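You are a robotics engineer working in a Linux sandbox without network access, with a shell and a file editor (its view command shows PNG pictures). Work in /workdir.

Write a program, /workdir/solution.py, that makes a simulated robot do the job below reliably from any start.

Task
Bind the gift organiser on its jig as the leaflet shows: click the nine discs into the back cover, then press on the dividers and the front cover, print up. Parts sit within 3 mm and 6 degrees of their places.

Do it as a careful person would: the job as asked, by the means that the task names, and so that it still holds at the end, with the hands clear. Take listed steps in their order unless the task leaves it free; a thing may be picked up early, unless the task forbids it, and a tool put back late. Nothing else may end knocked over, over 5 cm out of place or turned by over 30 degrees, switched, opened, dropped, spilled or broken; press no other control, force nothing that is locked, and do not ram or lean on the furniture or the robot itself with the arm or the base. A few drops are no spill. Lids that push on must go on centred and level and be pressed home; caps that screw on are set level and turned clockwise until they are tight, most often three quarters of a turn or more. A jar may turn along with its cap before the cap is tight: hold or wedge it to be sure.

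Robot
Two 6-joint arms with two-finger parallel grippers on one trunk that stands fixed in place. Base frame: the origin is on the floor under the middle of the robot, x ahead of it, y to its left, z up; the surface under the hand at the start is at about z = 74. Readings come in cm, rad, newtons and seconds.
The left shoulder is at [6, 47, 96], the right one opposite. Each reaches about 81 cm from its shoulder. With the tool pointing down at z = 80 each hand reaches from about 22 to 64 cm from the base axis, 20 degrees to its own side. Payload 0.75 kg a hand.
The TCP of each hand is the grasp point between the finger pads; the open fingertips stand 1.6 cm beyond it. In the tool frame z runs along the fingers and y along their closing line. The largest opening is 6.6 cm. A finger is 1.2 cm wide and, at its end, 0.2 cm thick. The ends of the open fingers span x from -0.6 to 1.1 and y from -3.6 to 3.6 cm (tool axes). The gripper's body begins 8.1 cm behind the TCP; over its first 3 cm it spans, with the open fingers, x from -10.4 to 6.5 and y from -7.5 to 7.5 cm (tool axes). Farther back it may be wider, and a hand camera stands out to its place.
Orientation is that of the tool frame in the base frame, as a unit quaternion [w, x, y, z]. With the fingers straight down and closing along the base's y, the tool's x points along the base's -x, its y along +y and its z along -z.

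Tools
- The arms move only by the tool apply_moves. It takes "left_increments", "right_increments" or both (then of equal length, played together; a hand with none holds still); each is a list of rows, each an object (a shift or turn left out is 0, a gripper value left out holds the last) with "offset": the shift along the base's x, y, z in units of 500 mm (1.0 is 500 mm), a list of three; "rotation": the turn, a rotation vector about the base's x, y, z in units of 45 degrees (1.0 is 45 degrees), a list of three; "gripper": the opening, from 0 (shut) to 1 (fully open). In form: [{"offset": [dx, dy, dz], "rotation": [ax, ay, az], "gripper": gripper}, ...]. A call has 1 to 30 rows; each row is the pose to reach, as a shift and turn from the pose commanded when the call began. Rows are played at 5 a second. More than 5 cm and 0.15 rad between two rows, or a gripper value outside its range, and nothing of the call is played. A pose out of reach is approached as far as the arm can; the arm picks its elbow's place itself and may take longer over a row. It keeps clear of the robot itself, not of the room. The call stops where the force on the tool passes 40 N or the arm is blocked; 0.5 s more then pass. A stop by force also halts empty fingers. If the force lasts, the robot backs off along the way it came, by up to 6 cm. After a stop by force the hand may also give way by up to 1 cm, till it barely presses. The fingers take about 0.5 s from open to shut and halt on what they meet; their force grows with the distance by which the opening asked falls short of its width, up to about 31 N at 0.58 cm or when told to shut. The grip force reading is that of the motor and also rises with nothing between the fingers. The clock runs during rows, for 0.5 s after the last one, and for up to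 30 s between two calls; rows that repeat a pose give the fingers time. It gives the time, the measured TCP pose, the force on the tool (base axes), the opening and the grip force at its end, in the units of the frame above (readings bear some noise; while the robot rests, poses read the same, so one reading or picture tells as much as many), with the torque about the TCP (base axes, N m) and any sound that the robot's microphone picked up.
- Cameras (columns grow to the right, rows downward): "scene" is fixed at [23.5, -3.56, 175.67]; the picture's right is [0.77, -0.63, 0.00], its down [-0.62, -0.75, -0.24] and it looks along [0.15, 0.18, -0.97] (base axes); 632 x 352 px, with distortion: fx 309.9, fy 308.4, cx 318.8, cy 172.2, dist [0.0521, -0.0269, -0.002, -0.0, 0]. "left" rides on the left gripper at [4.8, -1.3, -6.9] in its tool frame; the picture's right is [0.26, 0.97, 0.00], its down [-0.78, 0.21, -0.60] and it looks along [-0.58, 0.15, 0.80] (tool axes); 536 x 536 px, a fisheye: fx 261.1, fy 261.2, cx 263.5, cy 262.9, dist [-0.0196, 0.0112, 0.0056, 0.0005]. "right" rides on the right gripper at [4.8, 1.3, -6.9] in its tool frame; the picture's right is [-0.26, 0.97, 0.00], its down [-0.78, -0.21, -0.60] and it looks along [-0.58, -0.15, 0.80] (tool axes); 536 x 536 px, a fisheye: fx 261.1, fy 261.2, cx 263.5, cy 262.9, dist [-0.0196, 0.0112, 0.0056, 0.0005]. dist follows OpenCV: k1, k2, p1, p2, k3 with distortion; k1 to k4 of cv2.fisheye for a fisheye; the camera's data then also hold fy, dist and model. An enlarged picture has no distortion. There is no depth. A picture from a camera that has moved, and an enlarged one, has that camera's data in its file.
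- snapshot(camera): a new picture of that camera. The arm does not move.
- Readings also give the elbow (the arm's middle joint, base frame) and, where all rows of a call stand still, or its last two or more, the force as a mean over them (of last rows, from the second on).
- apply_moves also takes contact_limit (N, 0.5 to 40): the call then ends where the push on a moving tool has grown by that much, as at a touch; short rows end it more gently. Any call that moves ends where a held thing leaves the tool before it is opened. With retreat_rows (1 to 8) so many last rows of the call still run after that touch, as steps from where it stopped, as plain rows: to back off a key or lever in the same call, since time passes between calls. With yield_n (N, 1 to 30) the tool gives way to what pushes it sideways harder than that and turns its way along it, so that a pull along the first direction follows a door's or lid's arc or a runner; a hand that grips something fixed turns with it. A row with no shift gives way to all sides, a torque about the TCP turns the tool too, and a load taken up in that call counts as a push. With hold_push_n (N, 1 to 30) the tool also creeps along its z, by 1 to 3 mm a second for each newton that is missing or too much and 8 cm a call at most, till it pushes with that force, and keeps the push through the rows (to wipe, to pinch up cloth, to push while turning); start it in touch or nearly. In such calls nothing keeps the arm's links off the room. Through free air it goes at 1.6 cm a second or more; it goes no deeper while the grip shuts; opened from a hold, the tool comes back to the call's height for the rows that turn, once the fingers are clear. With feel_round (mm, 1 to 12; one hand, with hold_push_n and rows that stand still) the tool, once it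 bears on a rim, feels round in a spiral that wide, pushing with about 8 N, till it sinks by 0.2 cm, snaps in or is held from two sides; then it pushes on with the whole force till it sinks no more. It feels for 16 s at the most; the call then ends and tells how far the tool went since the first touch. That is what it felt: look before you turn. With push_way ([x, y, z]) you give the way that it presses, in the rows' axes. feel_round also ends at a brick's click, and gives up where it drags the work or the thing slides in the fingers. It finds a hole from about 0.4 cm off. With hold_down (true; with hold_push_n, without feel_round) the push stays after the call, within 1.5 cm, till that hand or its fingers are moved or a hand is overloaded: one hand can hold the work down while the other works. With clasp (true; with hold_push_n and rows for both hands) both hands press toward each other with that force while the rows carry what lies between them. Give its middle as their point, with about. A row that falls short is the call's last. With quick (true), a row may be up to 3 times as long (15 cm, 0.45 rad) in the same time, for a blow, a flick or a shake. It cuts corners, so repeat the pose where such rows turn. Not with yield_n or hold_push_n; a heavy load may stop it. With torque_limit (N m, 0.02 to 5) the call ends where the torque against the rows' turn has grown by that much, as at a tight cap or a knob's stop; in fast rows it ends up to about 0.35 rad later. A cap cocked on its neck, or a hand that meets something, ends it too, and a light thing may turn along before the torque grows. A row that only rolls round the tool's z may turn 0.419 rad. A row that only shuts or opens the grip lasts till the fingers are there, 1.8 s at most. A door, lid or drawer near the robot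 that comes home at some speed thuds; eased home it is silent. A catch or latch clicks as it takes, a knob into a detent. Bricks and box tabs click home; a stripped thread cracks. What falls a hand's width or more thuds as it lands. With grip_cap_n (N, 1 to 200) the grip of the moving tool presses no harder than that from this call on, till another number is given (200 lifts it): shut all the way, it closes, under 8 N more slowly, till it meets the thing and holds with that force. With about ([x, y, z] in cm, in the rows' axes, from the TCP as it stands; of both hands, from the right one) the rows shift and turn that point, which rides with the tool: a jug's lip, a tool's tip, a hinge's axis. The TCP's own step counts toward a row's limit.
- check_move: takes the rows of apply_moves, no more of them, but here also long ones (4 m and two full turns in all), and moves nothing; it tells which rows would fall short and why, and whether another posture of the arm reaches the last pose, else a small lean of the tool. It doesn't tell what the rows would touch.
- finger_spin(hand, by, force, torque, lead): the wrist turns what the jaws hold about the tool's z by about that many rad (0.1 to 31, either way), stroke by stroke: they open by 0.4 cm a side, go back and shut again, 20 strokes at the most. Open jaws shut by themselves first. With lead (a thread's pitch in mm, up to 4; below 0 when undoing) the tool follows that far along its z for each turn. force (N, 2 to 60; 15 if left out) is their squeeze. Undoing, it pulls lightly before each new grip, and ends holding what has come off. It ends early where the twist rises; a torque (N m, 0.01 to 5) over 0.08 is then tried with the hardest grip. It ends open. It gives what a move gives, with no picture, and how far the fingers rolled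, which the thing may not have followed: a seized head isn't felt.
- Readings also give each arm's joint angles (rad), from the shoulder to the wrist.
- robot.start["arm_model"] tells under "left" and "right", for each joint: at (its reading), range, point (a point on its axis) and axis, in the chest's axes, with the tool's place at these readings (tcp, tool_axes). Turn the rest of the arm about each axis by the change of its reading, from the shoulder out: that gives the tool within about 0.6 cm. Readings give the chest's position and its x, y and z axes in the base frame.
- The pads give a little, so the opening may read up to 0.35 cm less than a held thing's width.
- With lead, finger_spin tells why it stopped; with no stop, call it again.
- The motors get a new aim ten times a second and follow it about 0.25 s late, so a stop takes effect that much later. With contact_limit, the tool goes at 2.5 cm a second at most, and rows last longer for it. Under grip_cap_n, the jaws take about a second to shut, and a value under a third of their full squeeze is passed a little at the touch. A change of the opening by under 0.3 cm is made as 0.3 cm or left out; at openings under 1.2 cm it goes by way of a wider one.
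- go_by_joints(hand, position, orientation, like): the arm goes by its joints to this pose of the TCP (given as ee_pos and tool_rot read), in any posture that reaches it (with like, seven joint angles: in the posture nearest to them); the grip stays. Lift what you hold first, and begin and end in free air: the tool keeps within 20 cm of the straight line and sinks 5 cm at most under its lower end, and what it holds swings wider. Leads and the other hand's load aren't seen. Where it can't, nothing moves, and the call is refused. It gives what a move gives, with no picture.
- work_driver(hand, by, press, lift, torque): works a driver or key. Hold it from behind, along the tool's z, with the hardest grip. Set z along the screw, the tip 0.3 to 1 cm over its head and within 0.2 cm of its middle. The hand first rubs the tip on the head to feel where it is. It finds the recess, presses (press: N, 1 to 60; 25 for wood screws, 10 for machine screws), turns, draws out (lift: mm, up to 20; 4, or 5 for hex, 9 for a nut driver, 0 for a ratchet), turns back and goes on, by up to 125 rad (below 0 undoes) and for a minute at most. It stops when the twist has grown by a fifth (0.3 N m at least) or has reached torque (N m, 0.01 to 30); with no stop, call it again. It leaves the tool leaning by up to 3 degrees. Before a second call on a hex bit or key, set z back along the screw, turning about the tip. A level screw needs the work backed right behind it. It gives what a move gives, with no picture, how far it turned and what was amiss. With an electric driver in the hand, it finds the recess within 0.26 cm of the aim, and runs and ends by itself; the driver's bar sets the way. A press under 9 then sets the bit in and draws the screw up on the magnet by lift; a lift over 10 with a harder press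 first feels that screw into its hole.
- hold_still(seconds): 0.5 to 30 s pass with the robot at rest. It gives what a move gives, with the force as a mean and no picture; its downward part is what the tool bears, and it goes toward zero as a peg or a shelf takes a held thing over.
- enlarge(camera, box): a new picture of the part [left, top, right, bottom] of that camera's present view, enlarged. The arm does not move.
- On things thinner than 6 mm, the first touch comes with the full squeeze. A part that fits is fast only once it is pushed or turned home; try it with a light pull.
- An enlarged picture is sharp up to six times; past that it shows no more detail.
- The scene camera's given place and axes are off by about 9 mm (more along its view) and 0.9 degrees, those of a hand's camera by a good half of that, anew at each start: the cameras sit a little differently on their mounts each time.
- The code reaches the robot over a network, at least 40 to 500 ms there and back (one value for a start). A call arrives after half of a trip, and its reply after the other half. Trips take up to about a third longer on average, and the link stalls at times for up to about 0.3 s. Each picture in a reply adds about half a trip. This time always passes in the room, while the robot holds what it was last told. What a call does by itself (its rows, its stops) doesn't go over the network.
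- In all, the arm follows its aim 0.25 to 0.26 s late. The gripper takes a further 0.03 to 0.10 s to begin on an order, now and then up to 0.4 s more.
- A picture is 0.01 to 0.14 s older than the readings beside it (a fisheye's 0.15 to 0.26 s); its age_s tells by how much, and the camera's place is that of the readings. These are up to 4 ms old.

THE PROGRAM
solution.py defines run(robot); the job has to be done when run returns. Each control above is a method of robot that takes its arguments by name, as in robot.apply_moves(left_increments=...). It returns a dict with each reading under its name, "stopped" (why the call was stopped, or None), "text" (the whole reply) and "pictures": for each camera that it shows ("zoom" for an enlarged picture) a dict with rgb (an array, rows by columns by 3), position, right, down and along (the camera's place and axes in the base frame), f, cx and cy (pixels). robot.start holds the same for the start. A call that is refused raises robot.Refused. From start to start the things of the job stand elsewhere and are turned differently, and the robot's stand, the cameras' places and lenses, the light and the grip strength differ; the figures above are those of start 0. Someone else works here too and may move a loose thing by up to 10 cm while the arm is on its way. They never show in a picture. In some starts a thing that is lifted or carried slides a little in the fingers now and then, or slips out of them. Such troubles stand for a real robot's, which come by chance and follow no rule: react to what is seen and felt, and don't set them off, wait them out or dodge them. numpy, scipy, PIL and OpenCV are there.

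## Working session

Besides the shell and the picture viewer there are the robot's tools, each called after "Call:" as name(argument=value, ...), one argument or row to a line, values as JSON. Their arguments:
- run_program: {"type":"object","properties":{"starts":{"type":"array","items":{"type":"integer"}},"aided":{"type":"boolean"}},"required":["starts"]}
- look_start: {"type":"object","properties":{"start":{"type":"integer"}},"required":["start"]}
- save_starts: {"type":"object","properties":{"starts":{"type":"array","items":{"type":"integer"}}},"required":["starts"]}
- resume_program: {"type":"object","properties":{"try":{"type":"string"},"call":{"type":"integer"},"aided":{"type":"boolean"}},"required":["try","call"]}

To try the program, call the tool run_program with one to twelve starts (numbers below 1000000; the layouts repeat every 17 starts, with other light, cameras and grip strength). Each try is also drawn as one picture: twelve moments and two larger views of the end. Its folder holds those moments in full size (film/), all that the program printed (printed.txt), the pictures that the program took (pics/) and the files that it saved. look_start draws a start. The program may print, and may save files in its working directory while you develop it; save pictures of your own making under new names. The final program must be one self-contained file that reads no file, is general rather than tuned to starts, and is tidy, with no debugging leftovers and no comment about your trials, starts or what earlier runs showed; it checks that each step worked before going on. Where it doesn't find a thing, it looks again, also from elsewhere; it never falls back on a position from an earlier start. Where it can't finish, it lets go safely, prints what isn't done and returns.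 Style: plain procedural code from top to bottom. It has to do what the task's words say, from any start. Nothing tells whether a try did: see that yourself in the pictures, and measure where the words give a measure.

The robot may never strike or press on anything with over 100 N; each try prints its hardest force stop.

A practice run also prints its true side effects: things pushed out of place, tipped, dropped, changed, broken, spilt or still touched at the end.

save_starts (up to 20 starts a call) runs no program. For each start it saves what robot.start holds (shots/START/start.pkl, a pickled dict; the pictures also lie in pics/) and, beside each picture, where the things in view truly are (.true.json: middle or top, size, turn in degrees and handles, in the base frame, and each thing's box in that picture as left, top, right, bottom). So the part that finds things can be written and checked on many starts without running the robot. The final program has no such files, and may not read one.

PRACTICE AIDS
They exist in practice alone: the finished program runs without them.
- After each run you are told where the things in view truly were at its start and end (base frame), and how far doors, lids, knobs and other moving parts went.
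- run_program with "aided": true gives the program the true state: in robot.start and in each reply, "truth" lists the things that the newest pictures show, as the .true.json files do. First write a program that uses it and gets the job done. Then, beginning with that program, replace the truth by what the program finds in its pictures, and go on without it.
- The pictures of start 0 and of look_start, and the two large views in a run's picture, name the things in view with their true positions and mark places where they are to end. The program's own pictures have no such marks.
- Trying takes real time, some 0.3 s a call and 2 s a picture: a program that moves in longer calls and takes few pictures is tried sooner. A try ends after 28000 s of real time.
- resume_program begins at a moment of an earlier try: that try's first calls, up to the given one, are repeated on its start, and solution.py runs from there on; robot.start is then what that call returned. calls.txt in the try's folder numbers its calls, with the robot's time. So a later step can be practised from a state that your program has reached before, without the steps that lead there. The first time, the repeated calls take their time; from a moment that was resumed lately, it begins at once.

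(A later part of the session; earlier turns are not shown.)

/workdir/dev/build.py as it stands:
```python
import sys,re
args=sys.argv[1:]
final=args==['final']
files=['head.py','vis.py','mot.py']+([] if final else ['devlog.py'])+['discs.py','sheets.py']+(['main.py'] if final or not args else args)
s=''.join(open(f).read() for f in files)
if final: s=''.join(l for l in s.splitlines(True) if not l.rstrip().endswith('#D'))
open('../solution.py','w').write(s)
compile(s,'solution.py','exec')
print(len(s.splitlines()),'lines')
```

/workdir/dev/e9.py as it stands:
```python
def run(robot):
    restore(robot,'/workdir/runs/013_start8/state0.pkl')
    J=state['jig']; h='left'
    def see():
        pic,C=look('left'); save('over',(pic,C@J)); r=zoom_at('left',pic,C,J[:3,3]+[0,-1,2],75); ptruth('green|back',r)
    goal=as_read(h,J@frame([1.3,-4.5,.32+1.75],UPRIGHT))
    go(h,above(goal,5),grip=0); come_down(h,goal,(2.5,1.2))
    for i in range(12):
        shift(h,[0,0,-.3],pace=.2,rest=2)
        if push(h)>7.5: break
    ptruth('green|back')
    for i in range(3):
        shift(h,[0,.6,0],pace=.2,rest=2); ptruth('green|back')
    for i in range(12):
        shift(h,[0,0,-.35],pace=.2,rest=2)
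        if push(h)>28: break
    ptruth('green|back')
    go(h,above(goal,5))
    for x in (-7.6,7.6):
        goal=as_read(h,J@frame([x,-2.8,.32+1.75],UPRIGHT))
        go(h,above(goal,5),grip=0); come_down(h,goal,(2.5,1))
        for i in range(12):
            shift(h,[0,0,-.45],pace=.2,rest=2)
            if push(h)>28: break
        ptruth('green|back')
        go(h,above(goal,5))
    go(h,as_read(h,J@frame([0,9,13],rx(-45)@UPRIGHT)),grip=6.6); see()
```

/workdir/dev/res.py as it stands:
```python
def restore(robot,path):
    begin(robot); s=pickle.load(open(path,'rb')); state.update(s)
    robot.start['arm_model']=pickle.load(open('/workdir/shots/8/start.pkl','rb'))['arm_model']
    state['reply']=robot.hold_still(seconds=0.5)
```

```bash
cd /workdir/dev; cat vis.py
```

```text
import numpy as np
import cv2
from scipy.spatial.transform import Rotation


# ---------------------------------------------------------------- geometry

def turn(vector):
    return Rotation.from_rotvec(np.asarray(vector, float)).as_matrix()


def turn_of(matrix):
    return Rotation.from_matrix(matrix[:3, :3]).as_rotvec()


def rx(degrees):
    return turn([np.radians(degrees), 0, 0])


def ry(degrees):
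    return turn([0, np.radians(degrees), 0])


def rz(degrees):
    return turn([0, 0, np.radians(degrees)])


def frame(place=(0, 0, 0), axes=None):
    T = np.eye(4)
    T[:3, 3] = place
    if axes is not None:
        T[:3, :3] = axes
    return T


def inv(T):
    return frame(-T[:3, :3].T @ T[:3, 3], T[:3, :3].T)


def carry(T, points):
    return np.asarray(points, float) @ T[:3, :3].T + T[:3, 3]


def camera_frame(pic):
    axes = np.column_stack([pic['right'], pic['down'], pic['along']])
    return frame(pic['position'], Rotation.from_matrix(axes).as_matrix())


def tool_frame(reply, hand):
    w, x, y, z = reply[hand + '_tool_rot']
    return frame(reply[hand + '_ee_pos'], Rotation.from_quat([x, y, z, w]).as_matrix())


def pixels(pic, points):
    """Pixels of points given in the camera's own axes."""
    x, y, z = points[..., 0], points[..., 1], points[..., 2]
    model = pic.get('model')
    if model == 'fisheye':
        k = pic['dist']
        r = np.maximum(np.hypot(x, y), 1e-9)
        a = np.arctan2(r, z)
        a2 = a * a
        s = a * (1 + a2 * (k[0] + a2 * (k[1] + a2 * (k[2] + a2 * k[3])))) / r
        s = np.where(a < 1.3, s, 1e3)
        x, y = x * s, y * s
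    else:
        z = np.maximum(z, 1e-3)
        x, y = x / z, y / z
        if pic.get('dist') is not None:
            k1, k2, p1, p2, k3 = pic['dist']
            r2 = np.minimum(x * x + y * y, 2.0)
            s = 1 + r2 * (k1 + r2 * (k2 + r2 * k3))
            x, y = (x * s + 2 * p1 * x * y + p2 * (r2 + 2 * x * x),
                    y * s + p1 * (r2 + 2 * y * y) + 2 * p2 * x * y)
    return np.stack([pic['cx'] + pic['f'] * x, pic['cy'] + pic.get('fy', pic['f']) * y], -1)


def in_view(pic, uv, margin=2):
    h, w = pic['rgb'].shape[:2]
    ok = (uv[..., 0] > margin) & (uv[..., 0] < w - 1 - margin) & (uv[..., 1] > margin) & (uv[..., 1] < h - 1 - margin)
    if pic.get('model') == 'fisheye':
        ok &= np.hypot(uv[..., 0] - pic['cx'], uv[..., 1] - pic['cy']) < 1.06 * pic['f'] - margin
    return ok


def colours(pic, uv):
    """Red, green and blue at these pixels, and how golden they are whatever the light."""
    if 'float' not in pic:
        rgb = np.asarray(pic['rgb'], np.float32)
        pic['float'] = np.dstack([rgb, 700 * (rgb[..., 1] - rgb[..., 2]) / (rgb.sum(2) + 40)])
    flat = uv.reshape(-1, uv.shape[-2], 2).astype(np.float32)
    out = cv2.remap(pic['float'], flat, None, cv2.INTER_LINEAR, borderMode=cv2.BORDER_REPLICATE)
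    return out.reshape(uv.shape[:-1] + (4,))


# ---------------------------------------------------------------- fitting outlines to a picture

RED, GREEN, BLUE, GOLD = np.eye(4)
BRIGHT = 0.58 * (RED + GREEN + BLUE)
WOOD = 0.8 * RED - 0.5 * BLUE
ANY = np.zeros(4)


def edge(a, b, side, contrast=BRIGHT, step=0.25):
    """Rows of point, direction, side and the change of colour expected toward that side."""
    a, b = np.asarray(a, float), np.asarray(b, float)
    length = np.linalg.norm(b - a)
    n = max(1, int(round(length / step)))
    points = a + np.outer((np.arange(n) + 0.5) / n, b - a)
    return np.hstack([points, np.tile(np.r_[(b - a) / length, side, contrast], (n, 1))])


def edge_profiles(pic, T, model, reach):
    """For each model point: its pixel, the outline's normal there, and the edge strength along that normal."""
    P = carry(T, model[:, :3])
    uv = pixels(pic, P)
    along = pixels(pic, P + 0.01 * model[:, 3:6] @ T[:3, :3].T) - uv
    along /= np.maximum(np.linalg.norm(along, axis=1, keepdims=True), 1e-9)
    normal = along[:, ::-1] * [1, -1]
    side = pixels(pic, P + 0.01 * model[:, 6:9] @ T[:3, :3].T) - uv
    normal *= np.where((side * normal).sum(1) < 0, -1, 1)[:, None]
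    s = np.arange(-2 * int(reach) - 4, 2 * int(reach) + 5) / 2
    grid = uv[:, None] + s[None, :, None] * normal[:, None]
    profile = sum(colours(pic, grid + k * along[:, None]) for k in (-1.5, -0.5, 0.5, 1.5)) / 4
    change = (profile[:, 4:] + profile[:, 3:-1] - profile[:, 1:-3] - profile[:, :-4]) / 2
    strength = np.where(model[:, 9:].any(1)[:, None], np.einsum('nsc,nc->ns', change, model[:, 9:]),
                        np.linalg.norm(change[..., :3], axis=2))
    strength = np.where(in_view(pic, grid[:, 2:-2]), strength, 0)
    if 'hidden' in pic:
        at = np.clip(np.round(grid[:, 2:-2]).astype(int), 0, np.array(pic['hidden'].shape[::-1]) - 1)
        strength = np.where(pic['hidden'][at[..., 1], at[..., 0]], 0, strength)
    return uv, normal, s[2:-2], strength


def find_edges(pic, T, model, reach, least=12):
    uv, normal, s, strength = edge_profiles(pic, T, model, reach)
    mid = strength[:, 1:-1]
    peak = (mid >= strength[:, :-2]) & (mid > strength[:, 2:]) & (strength[:, :-2] > 0) & (strength[:, 2:] > 0)
    score = np.where(peak & (mid > least), np.sqrt(np.maximum(mid, 0)) * np.exp(-(s[1:-1] / reach) ** 2), 0)
    i, n = score.argmax(1) + 1, np.arange(len(model))
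    a, b, c = strength[n, i - 1], strength[n, i], strength[n, i + 1]
    shift = s[i] + 0.25 * (a - c) / np.minimum(a - 2 * b + c, -1e-6)
    weight = np.where(score.max(1) > 0, np.clip(b / 50, 0.2, 1), 0)
    return uv, normal, np.where(weight > 0, shift, 0), weight


def fit_outline(views, model, T0, spread, reaches, pivot=(0, 0, 0), start=None):
    """Refine a thing's pose T so that its outline meets the edges in views, a list of (picture, camera from world).

    spread: how far T0 may be off (degrees about, then cm along, the thing's axes at pivot). Returns the pose and,
    for each view and point, whether an edge lies on it."""
    P = frame(pivot)
    sigma = np.r_[np.radians(spread[:3]), spread[3:]]
    T = T0 if start is None else start
    for reach in reaches:
        M = model(T) if callable(model) else model
        D = inv(T0 @ P) @ T @ P
        x = np.r_[turn_of(D), D[:3, 3]]
        rows, shifts, weights = [], [], []
        for pic, C in views:
            uv, normal, shift, weight = find_edges(pic, C @ T, M, reach)
            J = np.empty((len(M), 6))
            for k, d in enumerate(np.eye(6) * 1e-4):
                nudged = C @ T @ P @ frame(d[3:], turn(d[:3])) @ inv(P)
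                J[:, k] = ((pixels(pic, carry(nudged, M[:, :3])) - uv) * normal).sum(1) / 1e-4
            rows.append(np.where(weight[:, None] > 0, J, 0))
            shifts.append(shift)
            weights.append(weight)
        J, shift, weight = np.vstack(rows), np.concatenate(shifts), np.concatenate(weights)
        d = np.zeros(6)
        for width in np.geomspace(reach, max(reach / 6, 0.5), 8):
            w = weight / (1 + ((shift - J @ d) / width) ** 2) ** 2 / max(width, 1.0) ** 2
            d = np.linalg.solve(J.T @ (w[:, None] * J) + np.diag(sigma ** -2.0), J.T @ (w * shift) - x / sigma ** 2)
        T = T @ P @ frame(d[3:], turn(d[:3])) @ inv(P)
    return T, ((weight > 0) & (np.abs(shift - J @ d) < 1.0)).reshape(len(views), -1)


def best_shift(pic, T, model, shifts, gap=2.0):
    """The shift of the model (in its own axes) at which its outline shows the most contrast, and that contrast."""
    _, normal, _, _ = edge_profiles(pic, T, model, 1)
    signed = model[:, 9:].any(1)
    scores = []
    for part in np.array_split(shifts, 1 + len(shifts) * len(model) // 200000):
        uv = pixels(pic, carry(T, model[None, :, :3] + part[:, None]))
        change = colours(pic, uv + gap * normal) - colours(pic, uv - gap * normal)
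        strength = np.where(signed, np.einsum('snc,nc->sn', change, model[:, 9:]), np.linalg.norm(change[..., :3], axis=2))
        scores.append(np.where(in_view(pic, uv), np.tanh(strength / 50), 0).mean(1))
    scores = np.concatenate(scores)
    return shifts[scores.argmax()], scores.max()


def lattice(*axes):
    return np.stack(np.meshgrid(*axes, indexing='ij'), -1).reshape(-1, len(axes))


def span(half, step):
    n = int(round(half / step))
    return np.arange(-n, n + 1) * step


# ---------------------------------------------------------------- the fingers

def finger_outline(width):
    parts = []
    for s in (-1, 1):
        front, back = np.array([0.82, s * (width / 2 + 0.166), 1.6]), np.array([-0.157, s * width / 2, 1.6])
        up_front, up_back = np.array([0.204, s * 0.419, -1]), np.array([-0.348, s * 0.091, -1])
        parts += [edge(back + [0.15, 0, 0], back + [0.85, 0, 0], (0, 0, 1), step=0.07),
                  edge(front + 0.2 * up_front, front + 2.2 * up_front, (0, 0, 1), step=0.14),
                  edge(back + 0.2 * up_back, back + 2.7 * up_back, (0, 0, 1), step=0.16)]
    return np.vstack(parts)


def fit_fingers(pic, nominal, width):
    """Where the tool truly is in the camera's axes, from the outline of its open fingers."""
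    model = finger_outline(width)
    shift, _ = best_shift(pic, nominal, model, lattice(span(1.5, 0.15), span(1.35, 0.15), span(1.5, 0.3)), gap=3)
    T, on = fit_outline([(pic, np.eye(4))], model, nominal, [0.15, 0.15, 0.15, 0.6, 0.6, 0.6], [6, 4, 3, 2],
                        pivot=inv(nominal)[:3, 3], start=nominal @ frame(shift))
    return T, on.mean()


# ---------------------------------------------------------------- discs and their holder
# A disc's frame has x along its axis. The holder's has its origin on its top, and x along the discs' axes.

RADIUS = 1.6
HALF_THICK = 0.35
SEATS = [np.array([7.0 * i, 5.2 * j, 0.7]) for j in (-1, 0, 1) for i in (-1, 0, 1)]


def disc_outline(centre, eye, lowest, step=0.2):
    """The outline of an upright disc as seen from eye, without what lies under the height lowest."""
    rounding = 0.25
    ray = (centre - eye) / np.linalg.norm(centre - eye)
    e1 = np.cross(ray, [1, 0, 0])
    e1 /= np.linalg.norm(e1)
    angles = np.linspace(0, 2 * np.pi, 240)[:, None]
    out = np.cos(angles) * e1 + np.sin(angles) * np.cross(ray, e1)
    for _ in range(3):
        radial = out * [0, 1, 1]
        radial /= np.maximum(np.linalg.norm(radial, axis=1, keepdims=True), 1e-9)
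        P = centre + (RADIUS - rounding) * radial + (HALF_THICK - rounding) * np.sign(out) * [1, 0, 0] + rounding * out
        rays = (P - eye) / np.linalg.norm(P - eye, axis=1, keepdims=True)
        out = out - (out * rays).sum(1, keepdims=True) * rays
        out /= np.linalg.norm(out, axis=1, keepdims=True)
    flat = np.diff(P, axis=0)
    flat -= np.outer(flat @ ray, ray)
    way = np.r_[0, np.cumsum(np.linalg.norm(flat, axis=1))]
    at = np.arange(step / 2, way[-1], step)
    P, out = (np.column_stack([np.interp(at, way, a[:, k]) for k in range(3)]) for a in (P, out))
    along = np.cross(out, P - eye)
    along /= np.linalg.norm(along, axis=1, keepdims=True)
    return np.hstack([P, along, out, np.tile(-GOLD, (len(P), 1))])[P[:, 2] > lowest]


def slot_outline(x, y):
    parts = [edge((x + s * 0.39, y - 1.45, 0), (x + s * 0.39, y + 1.45, 0), (s, 0, 0), RED, 0.35) for s in (-1, 1)]
    parts += [edge((x - 0.27, y + s * 1.6, 0), (x + 0.27, y + s * 1.6, 0), (0, s, 0), RED, 0.18) for s in (-1, 1)]
    return np.vstack(parts)


def holder_outline(eye, full):
    """The holder's rim, with discs in the seats listed in full and the other slots empty."""
    parts = [disc_outline(seat, eye, 0.2, 0.45) if k in full else slot_outline(*seat[:2]) for k, seat in enumerate(SEATS)]
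    corners = np.array([[10, 8, 0], [-10, 8, 0], [-10, -8, 0], [10, -8, 0], [10, 8, 0]], float)
    for a, b in zip(corners[:-1], corners[1:]):
        inward = np.cross([0, 0, 1], b - a) / np.linalg.norm(b - a)
        side_shows = (eye - a) @ inward < 0
        parts.append(edge(a, b, inward, BRIGHT if side_shows else WOOD, 0.3))
    return np.vstack(parts)


# ---------------------------------------------------------------- the jig
# Its frame: the origin in the middle pocket, on the wood; x along the spine, y away from the cover, z up.

PITCH = 2.54
SPINE = -0.45
POCKETS = [np.array([k * PITCH, 0, 0.6]) for k in range(-4, 5)]


def jig_outline(eye, seated, bare=True):
    """The jig with discs in the pockets listed in seated; with bare, the back cover's edges too."""
    parts = [edge((-13.4, 2.74, 0), (13.4, 2.74, 0), (0, -1, 0), WOOD, 0.5)]
    for k, centre in enumerate(POCKETS):
        x = centre[0]
        if k in seated:
            disc = disc_outline(centre, eye, 0.3, 0.3)
            ground = disc[:, 1] + (disc[:, 1] - eye[1]) * disc[:, 2] / (eye[2] - disc[:, 2])
            parts.append(disc[ground > SPINE + 0.2])
        else:
            parts.append(edge((x - 0.25, 1.6, 0), (x + 0.25, 1.6, 0), (0, 1, 0), RED, 0.17))
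            for s in (-1, 1):
                parts.append(edge((x + s * 0.395, -0.2, 0), (x + s * 0.395, 1.45, 0), (s, 0, 0), RED, 0.27))
                parts.append(edge((x + s * 0.14, -1.19, 0.12), (x + s * 0.3, -1.19, 0.12), (0, 1, 0), RED))
        if k < 8 and bare:
            parts.append(edge((x + 0.6, SPINE, 0.12), (x + 1.94, SPINE, 0.12), (0, 1, 0), GREEN, 0.45))
    for s in (-1, 1):
        parts.append(edge((s * 13.69, 2.4, 0), (s * 13.69, -4, 0), (-s, 0, 0), WOOD, 0.45))
        if bare:
            parts.append(edge((s * 12.09, -1, 0.1), (s * 12.09, -19, 0.1), (s, 0, 0), GREEN, 0.6))
    return np.vstack(parts)


# ---------------------------------------------------------------- searching the table

CELL = 0.4


def table_map(pic, C, xs, ys, z):
    """The table from above, as how warm and how red each cell is."""
    cells = lattice(xs, ys, [z]).reshape(len(xs), len(ys), 3)
    uv = pixels(pic, carry(C, cells))
    r, g, b, _ = np.moveaxis(colours(pic, uv), -1, 0)
    tint = np.dstack([r - b, r - g]) / (r + g + b + 30)[..., None]
    seen = in_view(pic, uv) & (r + g + b > 170)
    tint[~seen] = np.percentile(tint[seen], 30, axis=0) if seen.any() else 0
    return np.minimum(tint, 0.35).astype(np.float32)


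def search_table(pic, C, pattern, z, from_y):
    """The pose on the table at which a pattern of boxes (x, y, half sizes, tint) matches best, and how well."""
    offsets = span(np.linalg.norm(np.abs(pattern[0][:2]) + pattern[0][2:4]), CELL)
    xs, ys = np.arange(25 + offsets[0], 65 - offsets[0], CELL), np.arange(from_y + offsets[0], 55 - offsets[0], CELL)
    tint = table_map(pic, C, xs, ys, z)
    best = (-1, None)
    for yaw in span(40, 4):
        local = lattice(offsets, offsets) @ rz(yaw)[:2, :2]
        template = np.zeros((len(local), 2), np.float32)
        mask = np.zeros((len(local), 2), np.float32)
        for box in pattern:
            inside = (np.abs(local - box[:2]) < box[2:4]).all(1)
            template[inside], mask[inside] = box[4:], 1
        shape = (len(offsets), len(offsets), 2)
        match = cv2.matchTemplate(tint, template.reshape(shape), cv2.TM_CCOEFF_NORMED, mask=mask.reshape(shape))
        match = np.where(np.isfinite(match) & (match <= 1), match, 0)
        i, j = np.unravel_index(match.argmax(), match.shape)
        if match[i, j] > best[0]:
            best = (match[i, j], frame([xs[i] - offsets[0], ys[j] - offsets[0], z], rz(yaw)))
    return best[1], best[0]


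JIG_PATTERN = [(0, -9.7, 16, 14.5, 0.04, 0.02), (0, -9.7, 13.7, 12.5, 0.2, 0.09), (0, -9.95, 12.1, 9.5, 0.33, 0.33)]
HOLDER_PATTERN = [(0, 0, 12.5, 10.5, 0.04, 0.02), (0, 0, 10, 8, 0.18, 0.07)]
```

```bash
cd /workdir/dev; cat mot.py; cat devlog.py
```

```text
# ---------------------------------------------------------------- moving the arms

HANDS = ('left', 'right')
DOWN = np.diag([-1.0, 1.0, -1.0])
JOINTS = [0, 1, 3, 4, 5, 6]
SLACK = np.array([0.001, 0.017, 0.005, 0.001, 0.002, 0.0015])
state = {}


def tool(hand):
    """The tool's pose as the arm reads it."""
    return tool_frame(state['reply'], hand)


def joints(hand):
    return np.array(state['reply'][hand + '_joint angles'])[JOINTS]


def push(hand):
    """The upward force on the tool."""
    return state['reply'][hand + '_contact_force'][2]


def opening(hand):
    return state['reply'][hand + '_width']


def jacobian(hand):
    arm = state['robot'].start['arm_model'][hand]
    T, points, axes = np.eye(4), [], []
    for j, angle in zip(JOINTS, joints(hand)):
        point, axis = np.array(arm['point'][j]), np.array(arm['axis'][j])
        points.append(carry(T, point))
        axes.append(T[:3, :3] @ axis)
        T = T @ frame(point, turn(axis * (angle - arm['at'][j]))) @ frame(-point)
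    return np.vstack([np.cross(axes, carry(T, arm['tcp']) - np.array(points)).T, np.array(axes).T])


def gap(T, goal):
    """The shift and turn that lead from T to goal."""
    return np.r_[goal[:3, 3] - T[:3, 3], turn_of(goal[:3, :3] @ T[:3, :3].T)]


def play(hand, steps, grip=None, **options):
    """Play rows of shift (cm) and turn (rad), and keep count of how far each joint trails its command."""
    rows = [{'offset': (s[:3] / 50).tolist(), 'rotation': (s[3:] / (np.pi / 4)).tolist()} for s in np.array(steps, float)]
    if grip is not None:
        rows[0]['gripper'] = float(np.clip(grip / 6.6, 0, 1))
    before, J = joints(hand), jacobian(hand)
    reply = state['robot'].apply_moves(**{hand + '_increments': rows}, **options)
    state['reply'] = reply
    state['snaps'] += 'snap' in reply['text']
    moved = joints(hand) - before
    early, late = np.linalg.solve(J, steps[-1]), np.linalg.solve(jacobian(hand), steps[-1])
    trail = np.where(np.abs(moved) > 0.006, np.sign(moved) * SLACK, state['trail'][hand] + (early + late) / 2 - moved)
    turned_back = (early * late < 0) & (np.abs(late - early) > 4 * SLACK)
    way_back = np.sign(late) * late ** 2 / np.maximum(2 * np.abs(late - early), 1e-6)
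    state['trail'][hand] = np.clip(np.where(turned_back, np.sign(early) * SLACK + way_back, trail), -SLACK, SLACK)
    if reply['stopped']:
        state['trail'][hand] = np.zeros(6)
    LOG(hand, steps, grip, options, reply, (early + late) / 2, moved)  #D
    return reply


def shift(hand, step, pace=3.5, rest=0, lead=np.zeros(6), **options):
    """One straight move by a shift and turn, eased at both ends; lead is added from the first row on."""
    step = np.r_[step, np.zeros(6 - len(step))]
    n = int(max(1, np.ceil(np.linalg.norm(step[:3]) / pace), np.ceil(np.linalg.norm(step[3:]) / 0.11)))
    if n + rest > 29:
        shift(hand, step / 2, pace, 0, lead, **options)
        return shift(hand, step / 2, pace, rest, **options)
    t = np.arange(0 if lead.any() else 1, n + 1) / n
    t -= 0.25 * np.sin(2 * np.pi * t) / (2 * np.pi)
    return play(hand, lead + np.outer(np.r_[t, np.ones(rest)], step), **options)


def loosen(hand, turns):
    """The extra command that the joints need to come loose from their friction for these turns."""
    return jacobian(hand) @ np.where(turns != 0, np.sign(turns) * SLACK - state['trail'][hand], 0)


def go(hand, goal, rest=1, **options):
    """Move straight to a pose. Joints that are nearly right stay as they are."""
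    step = gap(tool(hand), goal)
    J = jacobian(hand)
    turns = np.linalg.solve(J, step)
    turns[np.abs(turns) * np.maximum(np.linalg.norm(J[:3], axis=0), 10) < 0.08] = 0
    return shift(hand, J @ turns, rest=rest, lead=loosen(hand, turns), **options)


def trim(hand, goal, within, tries=6):
    """Bring the fingertips sideways to a pose with the wrist, whose joints move most finely.

    within: the distances allowed along the tool's x and y."""
    for n in range(tries + 1):
        across = tool(hand)[:3, :2]
        miss = gap(tool(hand), goal)[:3] @ across
        if (np.abs(miss) < within).all() or n == tries:
            return (np.abs(miss) < within).all()
        if np.linalg.norm(miss) > 0.45:
            go(hand, goal, rest=2)
        else:
            turns = np.zeros(6)
            turns[3:5] = 0.8 * np.linalg.solve(across.T @ jacobian(hand)[:3, 3:5], miss)
            turns[np.abs(turns) < 0.0008] = 0
            shift(hand, jacobian(hand) @ turns + loosen(hand, turns), rest=2)


def set_grip(hand, width, **options):
    return play(hand, np.zeros((2, 6)), grip=width, **options)


# ---------------------------------------------------------------- looking

def look(hand):
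    """A picture from a hand's camera, and the transform from the world to that camera's true axes."""
    pic = state['robot'].snapshot(camera=hand)['pictures'][hand]
    read = camera_frame(pic) @ state['nominal'][hand]
    return pic, state['mount'][hand] @ inv(frame(read[:3, 3], state['skew'][hand] @ read[:3, :3]))


def as_read(hand, T):
    """What the arm has to read for the tool to be truly at T."""
    return frame(T[:3, 3], state['skew'][hand].T @ T[:3, :3])


def truly(hand):
    T = tool(hand)
    return frame(T[:3, 3], state['skew'][hand] @ T[:3, :3])


def above(T, height):
    return frame([0, 0, height]) @ T


def begin(robot):
    state.update(robot=robot, reply=robot.start, snaps=0, trail={h: np.zeros(6) for h in HANDS},
                 skew={h: np.eye(3) for h in HANDS}, nominal={}, mount={}, clear={h: 0 for h in HANDS},
                 full=list(range(9)), seated=[], bound=[])

import pickle
np.set_printoptions(precision=2, suppress=True, linewidth=170)
LOGF=open('log.txt','w'); NCALL=[0]
def P(*a): print(*a,file=LOGF,flush=True)
CALLS=[]
def LOG(hand,steps,grip,options,r,asked,moved):
    CALLS.append((hand,asked,moved,r[hand+'_contact_force']))
    extra=[l for l in r['text'].split('\n') if not l.startswith(('clock','left','right','chest','truth'))]
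    P('  ',r['clock'],hand[0],np.array(steps[-1])[:3],len(steps),'' if grip is None else 'g%.1f'%grip,options or '','p',np.array(r[hand+'_ee_pos']),'F',r[hand+'_contact_force'],'w',r[hand+'_width'],r[hand+'_gripper_force'],' | '.join(extra)[:300])
def vec(T): return np.r_[np.degrees(turn_of(T)),T[:3,3]]
SAVED={}
def save(name,obj):
    n=SAVED[name]=SAVED.get(name,-1)+1
    strip=lambda o: {k:v for k,v in o.items() if k!='float'} if isinstance(o,dict) else o
    pickle.dump(tuple(map(strip,obj)) if isinstance(obj,tuple) else obj,open('%s%d.pkl'%(name,n),'wb'))
def save_state(name='state'): save(name,{k:v for k,v in state.items() if k not in('robot','reply')})
def truth(pat,r=None):
    r=r or state['robot'].snapshot(camera='scene')
    return [t for t in r.get('truth',[]) if any(p in t['name'] for p in pat.split('|'))]
def ptruth(pat,r=None):
    for t in truth(pat,r): P('   T',t['name'],t.get('centre'),t.get('yaw'),t.get('tilt'),t.get('foot_top_z'))
def zoom_at(cam,pic,C,p,half):
    u,v=pixels(pic,carry(C,p)); return state['robot'].enlarge(camera=cam,box=[int(u-half),int(v-half),int(u+half),int(v+half)])
```

```bash
cd /workdir/dev; cat discs.py; cat e5.py; cat e8.py
```

```text
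# ---------------------------------------------------------------- finding the jig and the holder

UPRIGHT = rz(-90) @ DOWN
LOOKOUTS = [(42, 20, 102), (42, 34, 102), (50, 26, 100), (34, 26, 102)]


def calibrate(hand):
    """Learn from its open fingers where a hand's camera sits. Tells how clearly they showed at best."""
    pic = state['robot'].snapshot(camera=hand)['pictures'][hand]
    nominal = state['nominal'].setdefault(hand, inv(camera_frame(pic)) @ tool(hand))
    mount, clear = fit_fingers(pic, nominal, opening(hand))
    P('mount', hand, vec(inv(nominal) @ mount), clear)  #D
    if clear >= state['clear'][hand]:
        state['mount'][hand], state['clear'][hand] = mount, clear
    return state['clear'][hand]


def eye_of(C):
    return inv(C)[:3, 3]


def see_jig(reach=0.6, yaws=(0,)):
    """Measure the jig with the left camera. Its axes tell how the hand is truly turned.

    Returns the picture and its camera from the world, or None where the jig didn't show clearly."""
    pic, C = look('left')
    J = state['jig']

    def model(T):
        return jig_outline(eye_of(C @ T), state['seated'], not state['bound'])

    shifts = lattice(span(reach, 0.2), span(reach, 0.2), span(0.5, 0.5))
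    found = [best_shift(pic, C @ J @ frame(axes=rz(a)), model(J), shifts) + (a,) for a in yaws]
    step, _, yaw = max(found, key=lambda f: f[1])
    T, on = fit_outline([(pic, C)], model, J, [2, 2, 3, 2, 2, 2], [5, 3, 2, 2], start=J @ frame(axes=rz(yaw)) @ frame(step))
    P('jig', vec(T), on.mean(), on.sum())  #D
    save('jig', (pic, C @ T, list(state['seated']), on, state['mount']['left']))  #D
    if on.mean() < 0.35:
        return None
    E, p = T[:3, :3].T, tool('left')[:3, 3]
    state['skew']['left'] = E @ state['skew']['left']
    state['jig'] = frame(p + E @ (T[:3, 3] - p))
    P('    =>', state['jig'][:3, 3], 'skew', np.degrees(turn_of(state['skew']['left'])))  #D
    return pic, C @ T @ inv(state['jig'])


def find_jig():
    for place in LOOKOUTS:
        go('left', frame(place, UPRIGHT))
        calibrate('left')
        J, match = search_table(*look('left'), JIG_PATTERN, 76.6, 0)
        if match > 0.5:
            go('left', frame(J[:3, 3] + [0, -3, 13], UPRIGHT))
            clear = calibrate('left')
            J, match = search_table(*look('left'), JIG_PATTERN, 76.6, 0)
            state['jig'] = frame(J[:3, 3])
            P('search', vec(J), match)  #D
            if clear > 0.6 and see_jig(1.2, span(8, 2)) and see_jig():
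                return True
    return False


def see_holder(reach):
    """Measure the holder, and note which of its seats in view hold a disc."""
    pic, C = look('left')
    H = frame(np.r_[state['holder'][:2, 3], state['jig'][2, 3] - 0.97], state['holder'][:3, :3])

    def model(T):
        return holder_outline(eye_of(C @ T), state['full'])

    shifts = lattice(span(reach, 0.15), span(reach, 0.15), [0])
    found = [best_shift(pic, C @ H @ frame(axes=rz(a)), model(H), shifts) + (a,) for a in span(4, 2)]
    step, _, yaw = max(found, key=lambda f: f[1])
    T, on = fit_outline([(pic, C)], model, H, [0.7, 0.7, 4, 2, 2, 0.3], [6, 4, 3, 2], start=H @ frame(axes=rz(yaw)) @ frame(step))
    shown = in_view(pic, pixels(pic, carry(C @ T, model(T)[:, :3]))).mean()
    P('holder', vec(T), on.mean(), shown)  #D
    save('holder', (pic, C @ T, list(state['full']), on))  #D
    if on.mean() < 0.4 * shown or shown < 0.2:
        return None
    state['holder'] = frame(T[:3, 3], rz(np.degrees(turn_of(T)[2])))
    return pic, C @ T


def find_holder():
    for place in LOOKOUTS[1:] + LOOKOUTS[:1]:
        go('left', as_read('left', frame(place, UPRIGHT)))
        H, match = search_table(*look('left'), HOLDER_PATTERN, 75.6, state['jig'][1, 3] + 9)
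        P('search', vec(H), match)  #D
        if match > 0.5:
            state['holder'] = H
            go('left', as_read('left', H @ frame([0, 0, 14], UPRIGHT)))
            if see_holder(2.1):
                return True
    return False


# ---------------------------------------------------------------- the discs

GRASP = frame([0, -0.15, 1.8], UPRIGHT)


def come_down(hand, goal, heights, **options):
    """Descend to a pose by stages, each of which puts right what the last one missed."""
    for height in heights:
        go(hand, above(goal, height), rest=2, pace=1.2, **options)


def take_disc():
    """Lift the next disc out of the holder."""
    seat = state['full'][0]
    go('left', as_read('left', above(state['holder'] @ frame(SEATS[seat]) @ GRASP, 5)), grip=2.2)
    view = see_holder(0.9)
    if not view:
        return False
    goal = as_read('left', state['holder'] @ frame(SEATS[seat]) @ GRASP)
    come_down('left', goal, (3.2, 1.8))
    trim('left', above(goal, 1.8), (0.15, 0.15))
    come_down('left', goal, (0.7, 0))
    trim('left', goal, (0.12, 0.08))
    P('grasp', vec(inv(goal) @ tool('left')))  #D
    set_grip('left', 0)
    state['full'].remove(seat)
    go('left', above(goal, 2.5), pace=0.8, rest=0)
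    go('left', above(goal, 6), rest=0)
    return 0.35 < opening('left') < 0.8


def held_disc(pic):
    """Where the disc is between the fingers, in the tool's axes."""
    mount, guess = state['mount']['left'], inv(GRASP)

    def model(T):
        outline = disc_outline(np.zeros(3), eye_of(mount @ T), -RADIUS, 0.07)
        return outline[(outline[:, 1] > 0.9) | ((outline[:, 1] < 0) & (np.abs(outline[:, 6]) < 0.6))]

    step, _ = best_shift(pic, mount @ guess, model(guess), lattice(span(0.1, 0.05), span(0.8, 0.1), span(0.8, 0.2)))
    T, on = fit_outline([(pic, mount)], model, guess, [0.1, 0.3, 0.3, 0.05, 0.4, 0.3], [4, 3, 2], start=guess @ frame(step))
    P('held', vec(inv(guess) @ T), on.mean())  #D
    save('held', (pic, mount @ T, on))  #D
    return frame(T[:3, 3], guess[:3, :3])


def seat_disc(k):
    """Lower the held disc into pocket k and press till it clicks."""
    def goal():
        return as_read('left', state['jig'] @ frame(POCKETS[k]) @ inv(disc))

    disc = inv(GRASP)
    go('left', above(goal(), 4.5))
    come_down('left', goal(), (3.0, 2.1))
    view = see_jig()
    disc = held_disc(view[0])
    come_down('left', goal(), (1.5,))
    trim('left', above(goal(), 1.5), (0.12, 0.04))
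    snaps, sent, top = state['snaps'], 0, tool('left')[2, 3]
    for _ in range(14):
        P('at', vec(inv(state['jig'] @ frame(POCKETS[k])) @ truly('left') @ disc))  #D
        shift('left', [0, 0, -0.35], pace=0.2, rest=2)
        sent += 0.35
        if state['snaps'] > snaps or push('left') > 30:
            break
    P('end', vec(inv(state['jig'] @ frame(POCKETS[k])) @ truly('left') @ disc))  #D
    shift('left', [0, 0, sent - (top - tool('left')[2, 3]) + 0.3], pace=0.6, rest=1)
    set_grip('left', 1.5)
    go('left', above(goal(), 2.5), pace=0.8, rest=0)
    go('left', above(goal(), 5), rest=0)
    if state['snaps'] > snaps:
        state['seated'].append(k)
    return state['snaps'] > snaps
def run(robot):
    begin(robot)
    go('right',frame([32,-38,110],DOWN)); calibrate('right')
    print(find_jig(),find_holder())
    for k in range(9):
        a=take_disc(); b=seat_disc(k); print(k,a,b,end='; '); P('=== DISC',k,a,b)
        if not b: break
    go('left',frame([40,25,100],UPRIGHT)); save_state(); save('calls',CALLS)
def run(robot):
    restore(robot,'/workdir/runs/013_start8/state0.pkl')
    J=state['jig']; h='right'
    def see():
        pic,C=look('left'); save('over',(pic,C@J)); r=zoom_at('left',pic,C,J[:3,3]+[0,-1,2],75); ptruth('green|back',r)
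    T0=tool(h)
    w=3.5
    set_grip(h,1.2)
    r0=17.15; th0=56
    pivot=T0[:3,3]-r0*np.array([0,-np.cos(np.radians(th0)),np.sin(np.radians(th0))])
    def at(th,r):
        return frame(pivot+r*np.array([0,-np.cos(np.radians(th)),np.sin(np.radians(th))])+T0[:3,1]*w/2,T0[:3,:3])
    go(h,at(50,r0),grip=w,pace=.8); see()
    for th,r in ((40,r0+.2),(30,r0+.4),(20,r0+.6),(10,r0+.8)):
        go(h,at(th,r),pace=.8); ptruth('green|back')
    see()
    go(h,frame(-T0[:3,2]*2+[0,-1,-.5])@at(10,r0+.8),pace=.4); ptruth('green|back')
    go(h,frame(-T0[:3,2]*8)@at(10,r0+.8),pace=1.5); see()
    go(h,frame([30,-25,108],T0[:3,:3]))
    save_state()
    h='left'
    for x in (0,-7.6,7.6):
        goal=as_read(h,J@frame([x,-2.8,.32+1.75],UPRIGHT))
        go(h,above(goal,5),grip=0); come_down(h,goal,(2.5,1))
        for i in range(12):
            shift(h,[0,0,-.35],pace=.2,rest=2)
            if push(h)>28: break
        ptruth('green|back')
        go(h,above(goal,5))
    go(h,as_read(h,J@frame([0,9,13],rx(-45)@UPRIGHT)),grip=6.6); see()
```

```bash
cd /workdir/dev; python3 build.py res.py e9.py; tail -n 30 ../runs/015_start8/calls.txt | cut -c1-150
```

```text
710 lines
332 497.8 s apply_moves
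333 499.6 s apply_moves
334 501.6 s apply_moves
335 503.5 s apply_moves
336 505.1 s apply_moves
337 506.8 s apply_moves
338 508.4 s apply_moves
339 510.1 s apply_moves
340 511.7 s apply_moves
341 513.3 s apply_moves
342 515.0 s apply_moves
343 515.3 s snapshot
344 517.1 s apply_moves
345 519.4 s apply_moves
346 521.2 s apply_moves
347 523.0 s apply_moves
348 524.7 s apply_moves
349 526.3 s apply_moves
350 528.0 s apply_moves
351 529.6 s apply_moves
352 531.2 s apply_moves
353 532.9 s apply_moves
354 534.5 s apply_moves
355 536.1 s apply_moves
356 537.8 s apply_moves
357 538.1 s snapshot
358 539.9 s apply_moves
359 542.7 s apply_moves
360 543.1 s snapshot
361 543.6 s enlarge
```

Call:
resume_program(
  try="015_start8",
  call=319,
  aided=true,
)

```text
start 8: the program ran to its end; ended at 553 s after 49 calls; force stops 0; side effects: none; picture: runs/016_start8/film.png
truly, at the start (base frame, cm): gold binding disc middle [31.9, 38.4, 76.3], turned -85.0 degrees; gold binding disc middle [32.3, 33.2, 76.3], turned -85.0 degrees; gold binding disc middle [32.7, 28.0, 76.3], turned -85.0 degrees; gold binding disc middle [38.8, 39.0, 76.3], turned -85.0 degrees; gold binding disc middle [39.3, 33.8, 76.3], turned -85.0 degrees; gold binding disc middle [39.7, 28.6, 76.3], turned -85.0 degrees; gold binding disc middle [45.8, 39.5, 76.3], turned -85.0 degrees; gold binding disc middle [46.2, 34.4, 76.3], turned -85.0 degrees; gold binding disc middle [46.7, 29.2, 76.3], turned -85.0 degrees; green budget divider middle [39.4, -19.9, 84.7], turned 90.0 degrees; yellow gifts divider middle [39.4, -10.9, 84.7], turned 90.0 degrees; pink cards divider middle [39.4, -22.9, 84.7], turned 90.0 degrees; purple party divider middle [39.4, -13.9, 84.7],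 turned 90.0 degrees; blue menu divider middle [39.4, -16.9, 84.7], turned 90.0 degrees; floral front cover middle [39.4, -26.0, 84.7], turned -90.0 degrees; red check back cover middle [39.4, 7.8, 76.7], turned -90.0 degrees
truly, at the end (base frame, cm): gold binding disc middle [44.5, 17.7, 77.2], turned -90.0 degrees; gold binding disc middle [36.9, 17.7, 77.2], turned -90.0 degrees; gold binding disc middle [29.3, 17.7, 77.2], turned -90.0 degrees; gold binding disc middle [47.1, 17.7, 77.2], turned -90.0 degrees; gold binding disc middle [39.5, 17.7, 77.2], turned -90.0 degrees; gold binding disc middle [31.8, 17.7, 77.2], turned -89.0 degrees; gold binding disc middle [49.6, 17.7, 77.2], turned -90.0 degrees; gold binding disc middle [42.0, 17.7, 77.2], turned -90.0 degrees; gold binding disc middle [34.4, 17.7, 77.2], turned -90.0 degrees; green budget divider middle [39.5, 7.7, 76.8], turned -90.0 degrees; yellow gifts divider middle [39.2, -11.5, 84.7], turned 92.0 degrees; pink cards divider middle [39.4, -23.7, 84.7], turned -88.0 degrees; purple party divider middle [39.2, -14.6, 84.7], turned -88.0 degrees; blue menu divider middle [39.3, -17.6, 84.7], turned -88.0 degrees; floral front cover middle [39.5, -26.6, 84.7], turned -88.0 degrees; disc holder middle [39.8, 33.8, 74.8], turned -86.0 degrees
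```

```bash
cd /workdir/runs/016_start8; cut -c1-220 log.txt; ls pics
```

```text
   479.9 l [  1.66 -13.4   -5.5 ] 10 g0.0  p [41.27 13.54 83.67] F [-11.3, 10.9, 0.0] w 0.0 22.0 
   482.0 l [-0.55  0.01 -2.67] 6   p [40.9  13.42 81.51] F [3.0, -2.2, 4.0] w 0.0 22.6 
   483.6 l [ 0.03 -0.02 -1.55] 4   p [40.97 13.33 79.99] F [2.5, -2.1, 4.3] w 0.0 23.1 
   485.2 l [ 0.   0.  -0.3] 4   p [40.97 13.33 79.63] F [2.6, -2.9, 3.5] w 0.0 22.5 
   486.9 l [ 0.   0.  -0.3] 4   p [40.89 13.35 79.32] F [1.8, -1.0, 4.2] w 0.0 21.7 
   488.5 l [ 0.   0.  -0.3] 4   p [40.86 13.35 79.06] F [2.9, -2.8, 4.4] w 0.0 22.3 
   490.1 l [ 0.   0.  -0.3] 4   p [40.82 13.39 78.84] F [-3.7, 4.4, 7.7] w 0.0 22.4 
   T green budget divider [38.9, 7.2, 77.4] -93.0 4 [76.7, 78.1]
   T red check back cover [39.4, 7.9, 76.7] -90.0 0 [76.6, 76.7]
   492.5 l [0.  0.6 0. ] 5   p [40.82 13.41 78.82] F [9.5, -10.9, 8.2] w 0.0 22.4 
   T green budget divider [38.9, 7.2, 77.4] -93.0 4 [76.7, 78.1]
   T red check back cover [39.4, 7.9, 76.7] -90.0 0 [76.6, 76.7]
   494.8 l [0.  0.6 0. ] 5   p [40.71 13.72 78.8 ] F [12.0, -15.2, 5.7] w 0.0 23.0 
   T green budget divider [38.9, 7.3, 77.4] -93.0 4 [76.7, 78.1]
   T red check back cover [39.4, 7.9, 76.7] -90.0 0 [76.6, 76.7]
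   497.1 l [0.  0.6 0. ] 5   p [40.72 14.53 78.7 ] F [9.7, -12.9, 7.7] w 0.0 22.9 
   T green budget divider [39.3, 7.8, 76.9] -90.0 0 [76.9, 77.0]
   T red check back cover [39.4, 7.7, 76.7] -90.0 0 [76.6, 76.7]
   499.2 l [ 0.    0.   -0.35] 4   p [40.75 14.54 78.7 ] F [6.0, -9.1, 10.4] w 0.0 22.8 
   500.9 l [ 0.    0.   -0.35] 4   p [40.79 14.51 78.69] F [5.3, -8.6, 13.1] w 0.0 22.4 
   502.5 l [ 0.    0.   -0.35] 4   p [40.81 14.49 78.68] F [0.2, -4.8, 18.7] w 0.0 22.6 
   504.2 l [ 0.    0.   -0.35] 4   p [40.82 14.48 78.67] F [-2.4, -1.2, 21.6] w 0.0 22.4 
   505.9 l [ 0.    0.   -0.35] 4   p [40.81 14.46 78.59] F [-3.9, 1.4, 26.9] w 0.0 22.9 heard: snap
   507.6 l [ 0.    0.   -0.35] 4   p [40.82 14.45 78.59] F [-7.5, 3.8, 29.7] w 0.0 22.8 
   T green budget divider [39.4, 7.7, 76.8] -90.0 0 [76.7, 76.9]
   T red check back cover [39.4, 7.7, 76.7] -90.0 0 [76.6, 76.7]
   509.7 l [ 0.67 -1.7   7.02] 4   p [40.81 14.   81.41] F [-0.9, 2.0, -6.5] w 0.0 22.7 
   511.5 l [-9.    1.26  2.1 ] 5 g0.0  p [32.29 14.98 84.38] F [9.1, -10.1, -2.5] w 0.0 22.4 
   513.6 l [-0.48  0.46 -4.52] 6   p [32.18 15.05 81.49] F [1.7, -2.0, 4.1] w 0.0 22.4 
   515.2 l [-0.17  0.04 -1.73] 4   p [31.96 14.98 79.62] F [2.3, -3.4, 4.5] w 0.0 22.2 
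   517.1 l [ 0.    0.   -0.45] 5   p [31.88 15.04 79.19] F [2.0, -1.7, 4.7] w 0.0 22.9 
   518.9 l [ 0.    0.   -0.45] 5   p [31.9  15.05 78.75] F [2.3, -2.2, 4.2] w 0.0 22.8 
   520.8 l [ 0.    0.   -0.45] 5   p [31.92 15.04 78.63] F [-0.2, -1.0, 14.5] w 0.0 22.6 
   522.6 l [ 0.    0.   -0.45] 5   p [31.94 15.03 78.62] F [-1.7, 3.2, 24.0] w 0.0 22.6 
   524.5 l [ 0.    0.   -0.45] 5   p [31.95 15.02 78.62] F [-4.3, 6.3, 31.3] w 0.0 22.9 
   T green budget divider [39.4, 7.7, 76.8] -90.0 0 [76.7, 76.9]
   T red check back cover [39.4, 7.7, 76.7] -90.0 0 [76.6, 76.8]
   526.6 l [ 0.67 -0.62  6.76] 4   p [31.97 15.01 82.34] F [-0.4, 2.2, -7.3] w 0.0 22.2 
   528.8 l [14.96  0.45  0.02] 7 g0.0  p [47.07 15.02 83.61] F [-15.6, 10.7, -0.2] w 0.0 22.6 
   530.6 l [-0.03  0.2  -2.62] 5   p [47.31 15.08 81.31] F [0.4, -0.6, 4.3] w 0.0 22.6 
   532.3 l [-0.06  0.05 -1.55] 4   p [47.29 15.15 79.87] F [2.6, -3.2, 4.4] w 0.0 22.5 
   534.2 l [ 0.    0.   -0.45] 5   p [47.3  15.16 79.27] F [2.8, -2.7, 3.9] w 0.0 22.6 
   536.0 l [ 0.    0.   -0.45] 5   p [47.31 15.18 78.86] F [2.7, -2.1, 4.8] w 0.0 22.7 
   537.8 l [ 0.    0.   -0.45] 5   p [47.33 15.16 78.62] F [1.2, -0.8, 8.6] w 0.0 22.7 
   539.7 l [ 0.    0.   -0.45] 5   p [47.35 15.16 78.61] F [-2.6, 1.2, 14.5] w 0.0 22.7 
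   541.5 l [ 0.    0.   -0.45] 5   p [47.36 15.15 78.6 ] F [1.7, -1.7, 20.3] w 0.0 22.6 
   543.3 l [ 0.    0.   -0.45] 5   p [47.38 15.13 78.6 ] F [-20.5, 15.7, 21.7] w 0.0 22.4 
   545.2 l [ 0.    0.   -0.45] 5   p [47.39 15.12 78.59] F [-15.0, 11.8, 27.5] w 0.0 22.2 
   547.0 l [ 0.    0.   -0.45] 5   p [47.41 15.11 78.59] F [-18.4, 13.4, 32.5] w 0.0 22.7 
   T green budget divider [39.5, 7.7, 76.8] -90.0 0 [76.7, 76.9]
   T red check back cover [39.5, 7.7, 76.7] -90.0 0 [76.6, 76.8]
   549.1 l [ 0.46 -0.55  7.22] 4   p [47.2  15.34 81.03] F [-1.0, 1.9, -6.7] w 0.0 22.3 
   552.0 l [-7.7  11.79  8.39] 10 g6.6  p [40.03 26.17 90.85] F [11.6, -3.2, -4.0] w 6.61 0.1 
   T green budget divider [39.5, 7.7, 76.8] -90.0 0 [76.8, 76.9]
377_scene.json
377_scene.png
379_scene.json
379_scene.png
381_scene.json
381_scene.png
383_scene.json
383_scene.png
390_scene.json
390_scene.png
400_scene.json
400_scene.png
413_scene.json
413_scene.png
416_left.json
416_left.png
417_zoom.json
417_zoom.png
```

```bash
cd /workdir/dev; cat mont.py; python3 mont.py 2 1 ../runs/016_start8/pics/416_left.png ../runs/016_start8/pics/417_zoom.png
```

```text
import sys,cv2,numpy as np,glob
def mont(ims,cols,out='/tmp/a.png',scale=1):
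    h=max(i.shape[0] for i in ims); w=max(i.shape[1] for i in ims)
    rows=(len(ims)+cols-1)//cols
    o=np.zeros((rows*h,cols*w,3),np.uint8)
    for k,i in enumerate(ims): o[(k//cols)*h:(k//cols)*h+i.shape[0],(k%cols)*w:(k%cols)*w+i.shape[1]]=i
    if scale!=1: o=cv2.resize(o,None,fx=scale,fy=scale,interpolation=cv2.INTER_AREA)
    cv2.imwrite(out,o)
if __name__=='__main__':
    cols=int(sys.argv[1]); scale=float(sys.argv[2]); ims=[]
    for f in sys.argv[3:]:
        i=cv2.imread(f); cv2.putText(i,f.split('/')[-1][:-4],(4,18),0,0.6,(255,255,0),2); ims.append(i)
    mont(ims,cols,scale=scale)
```

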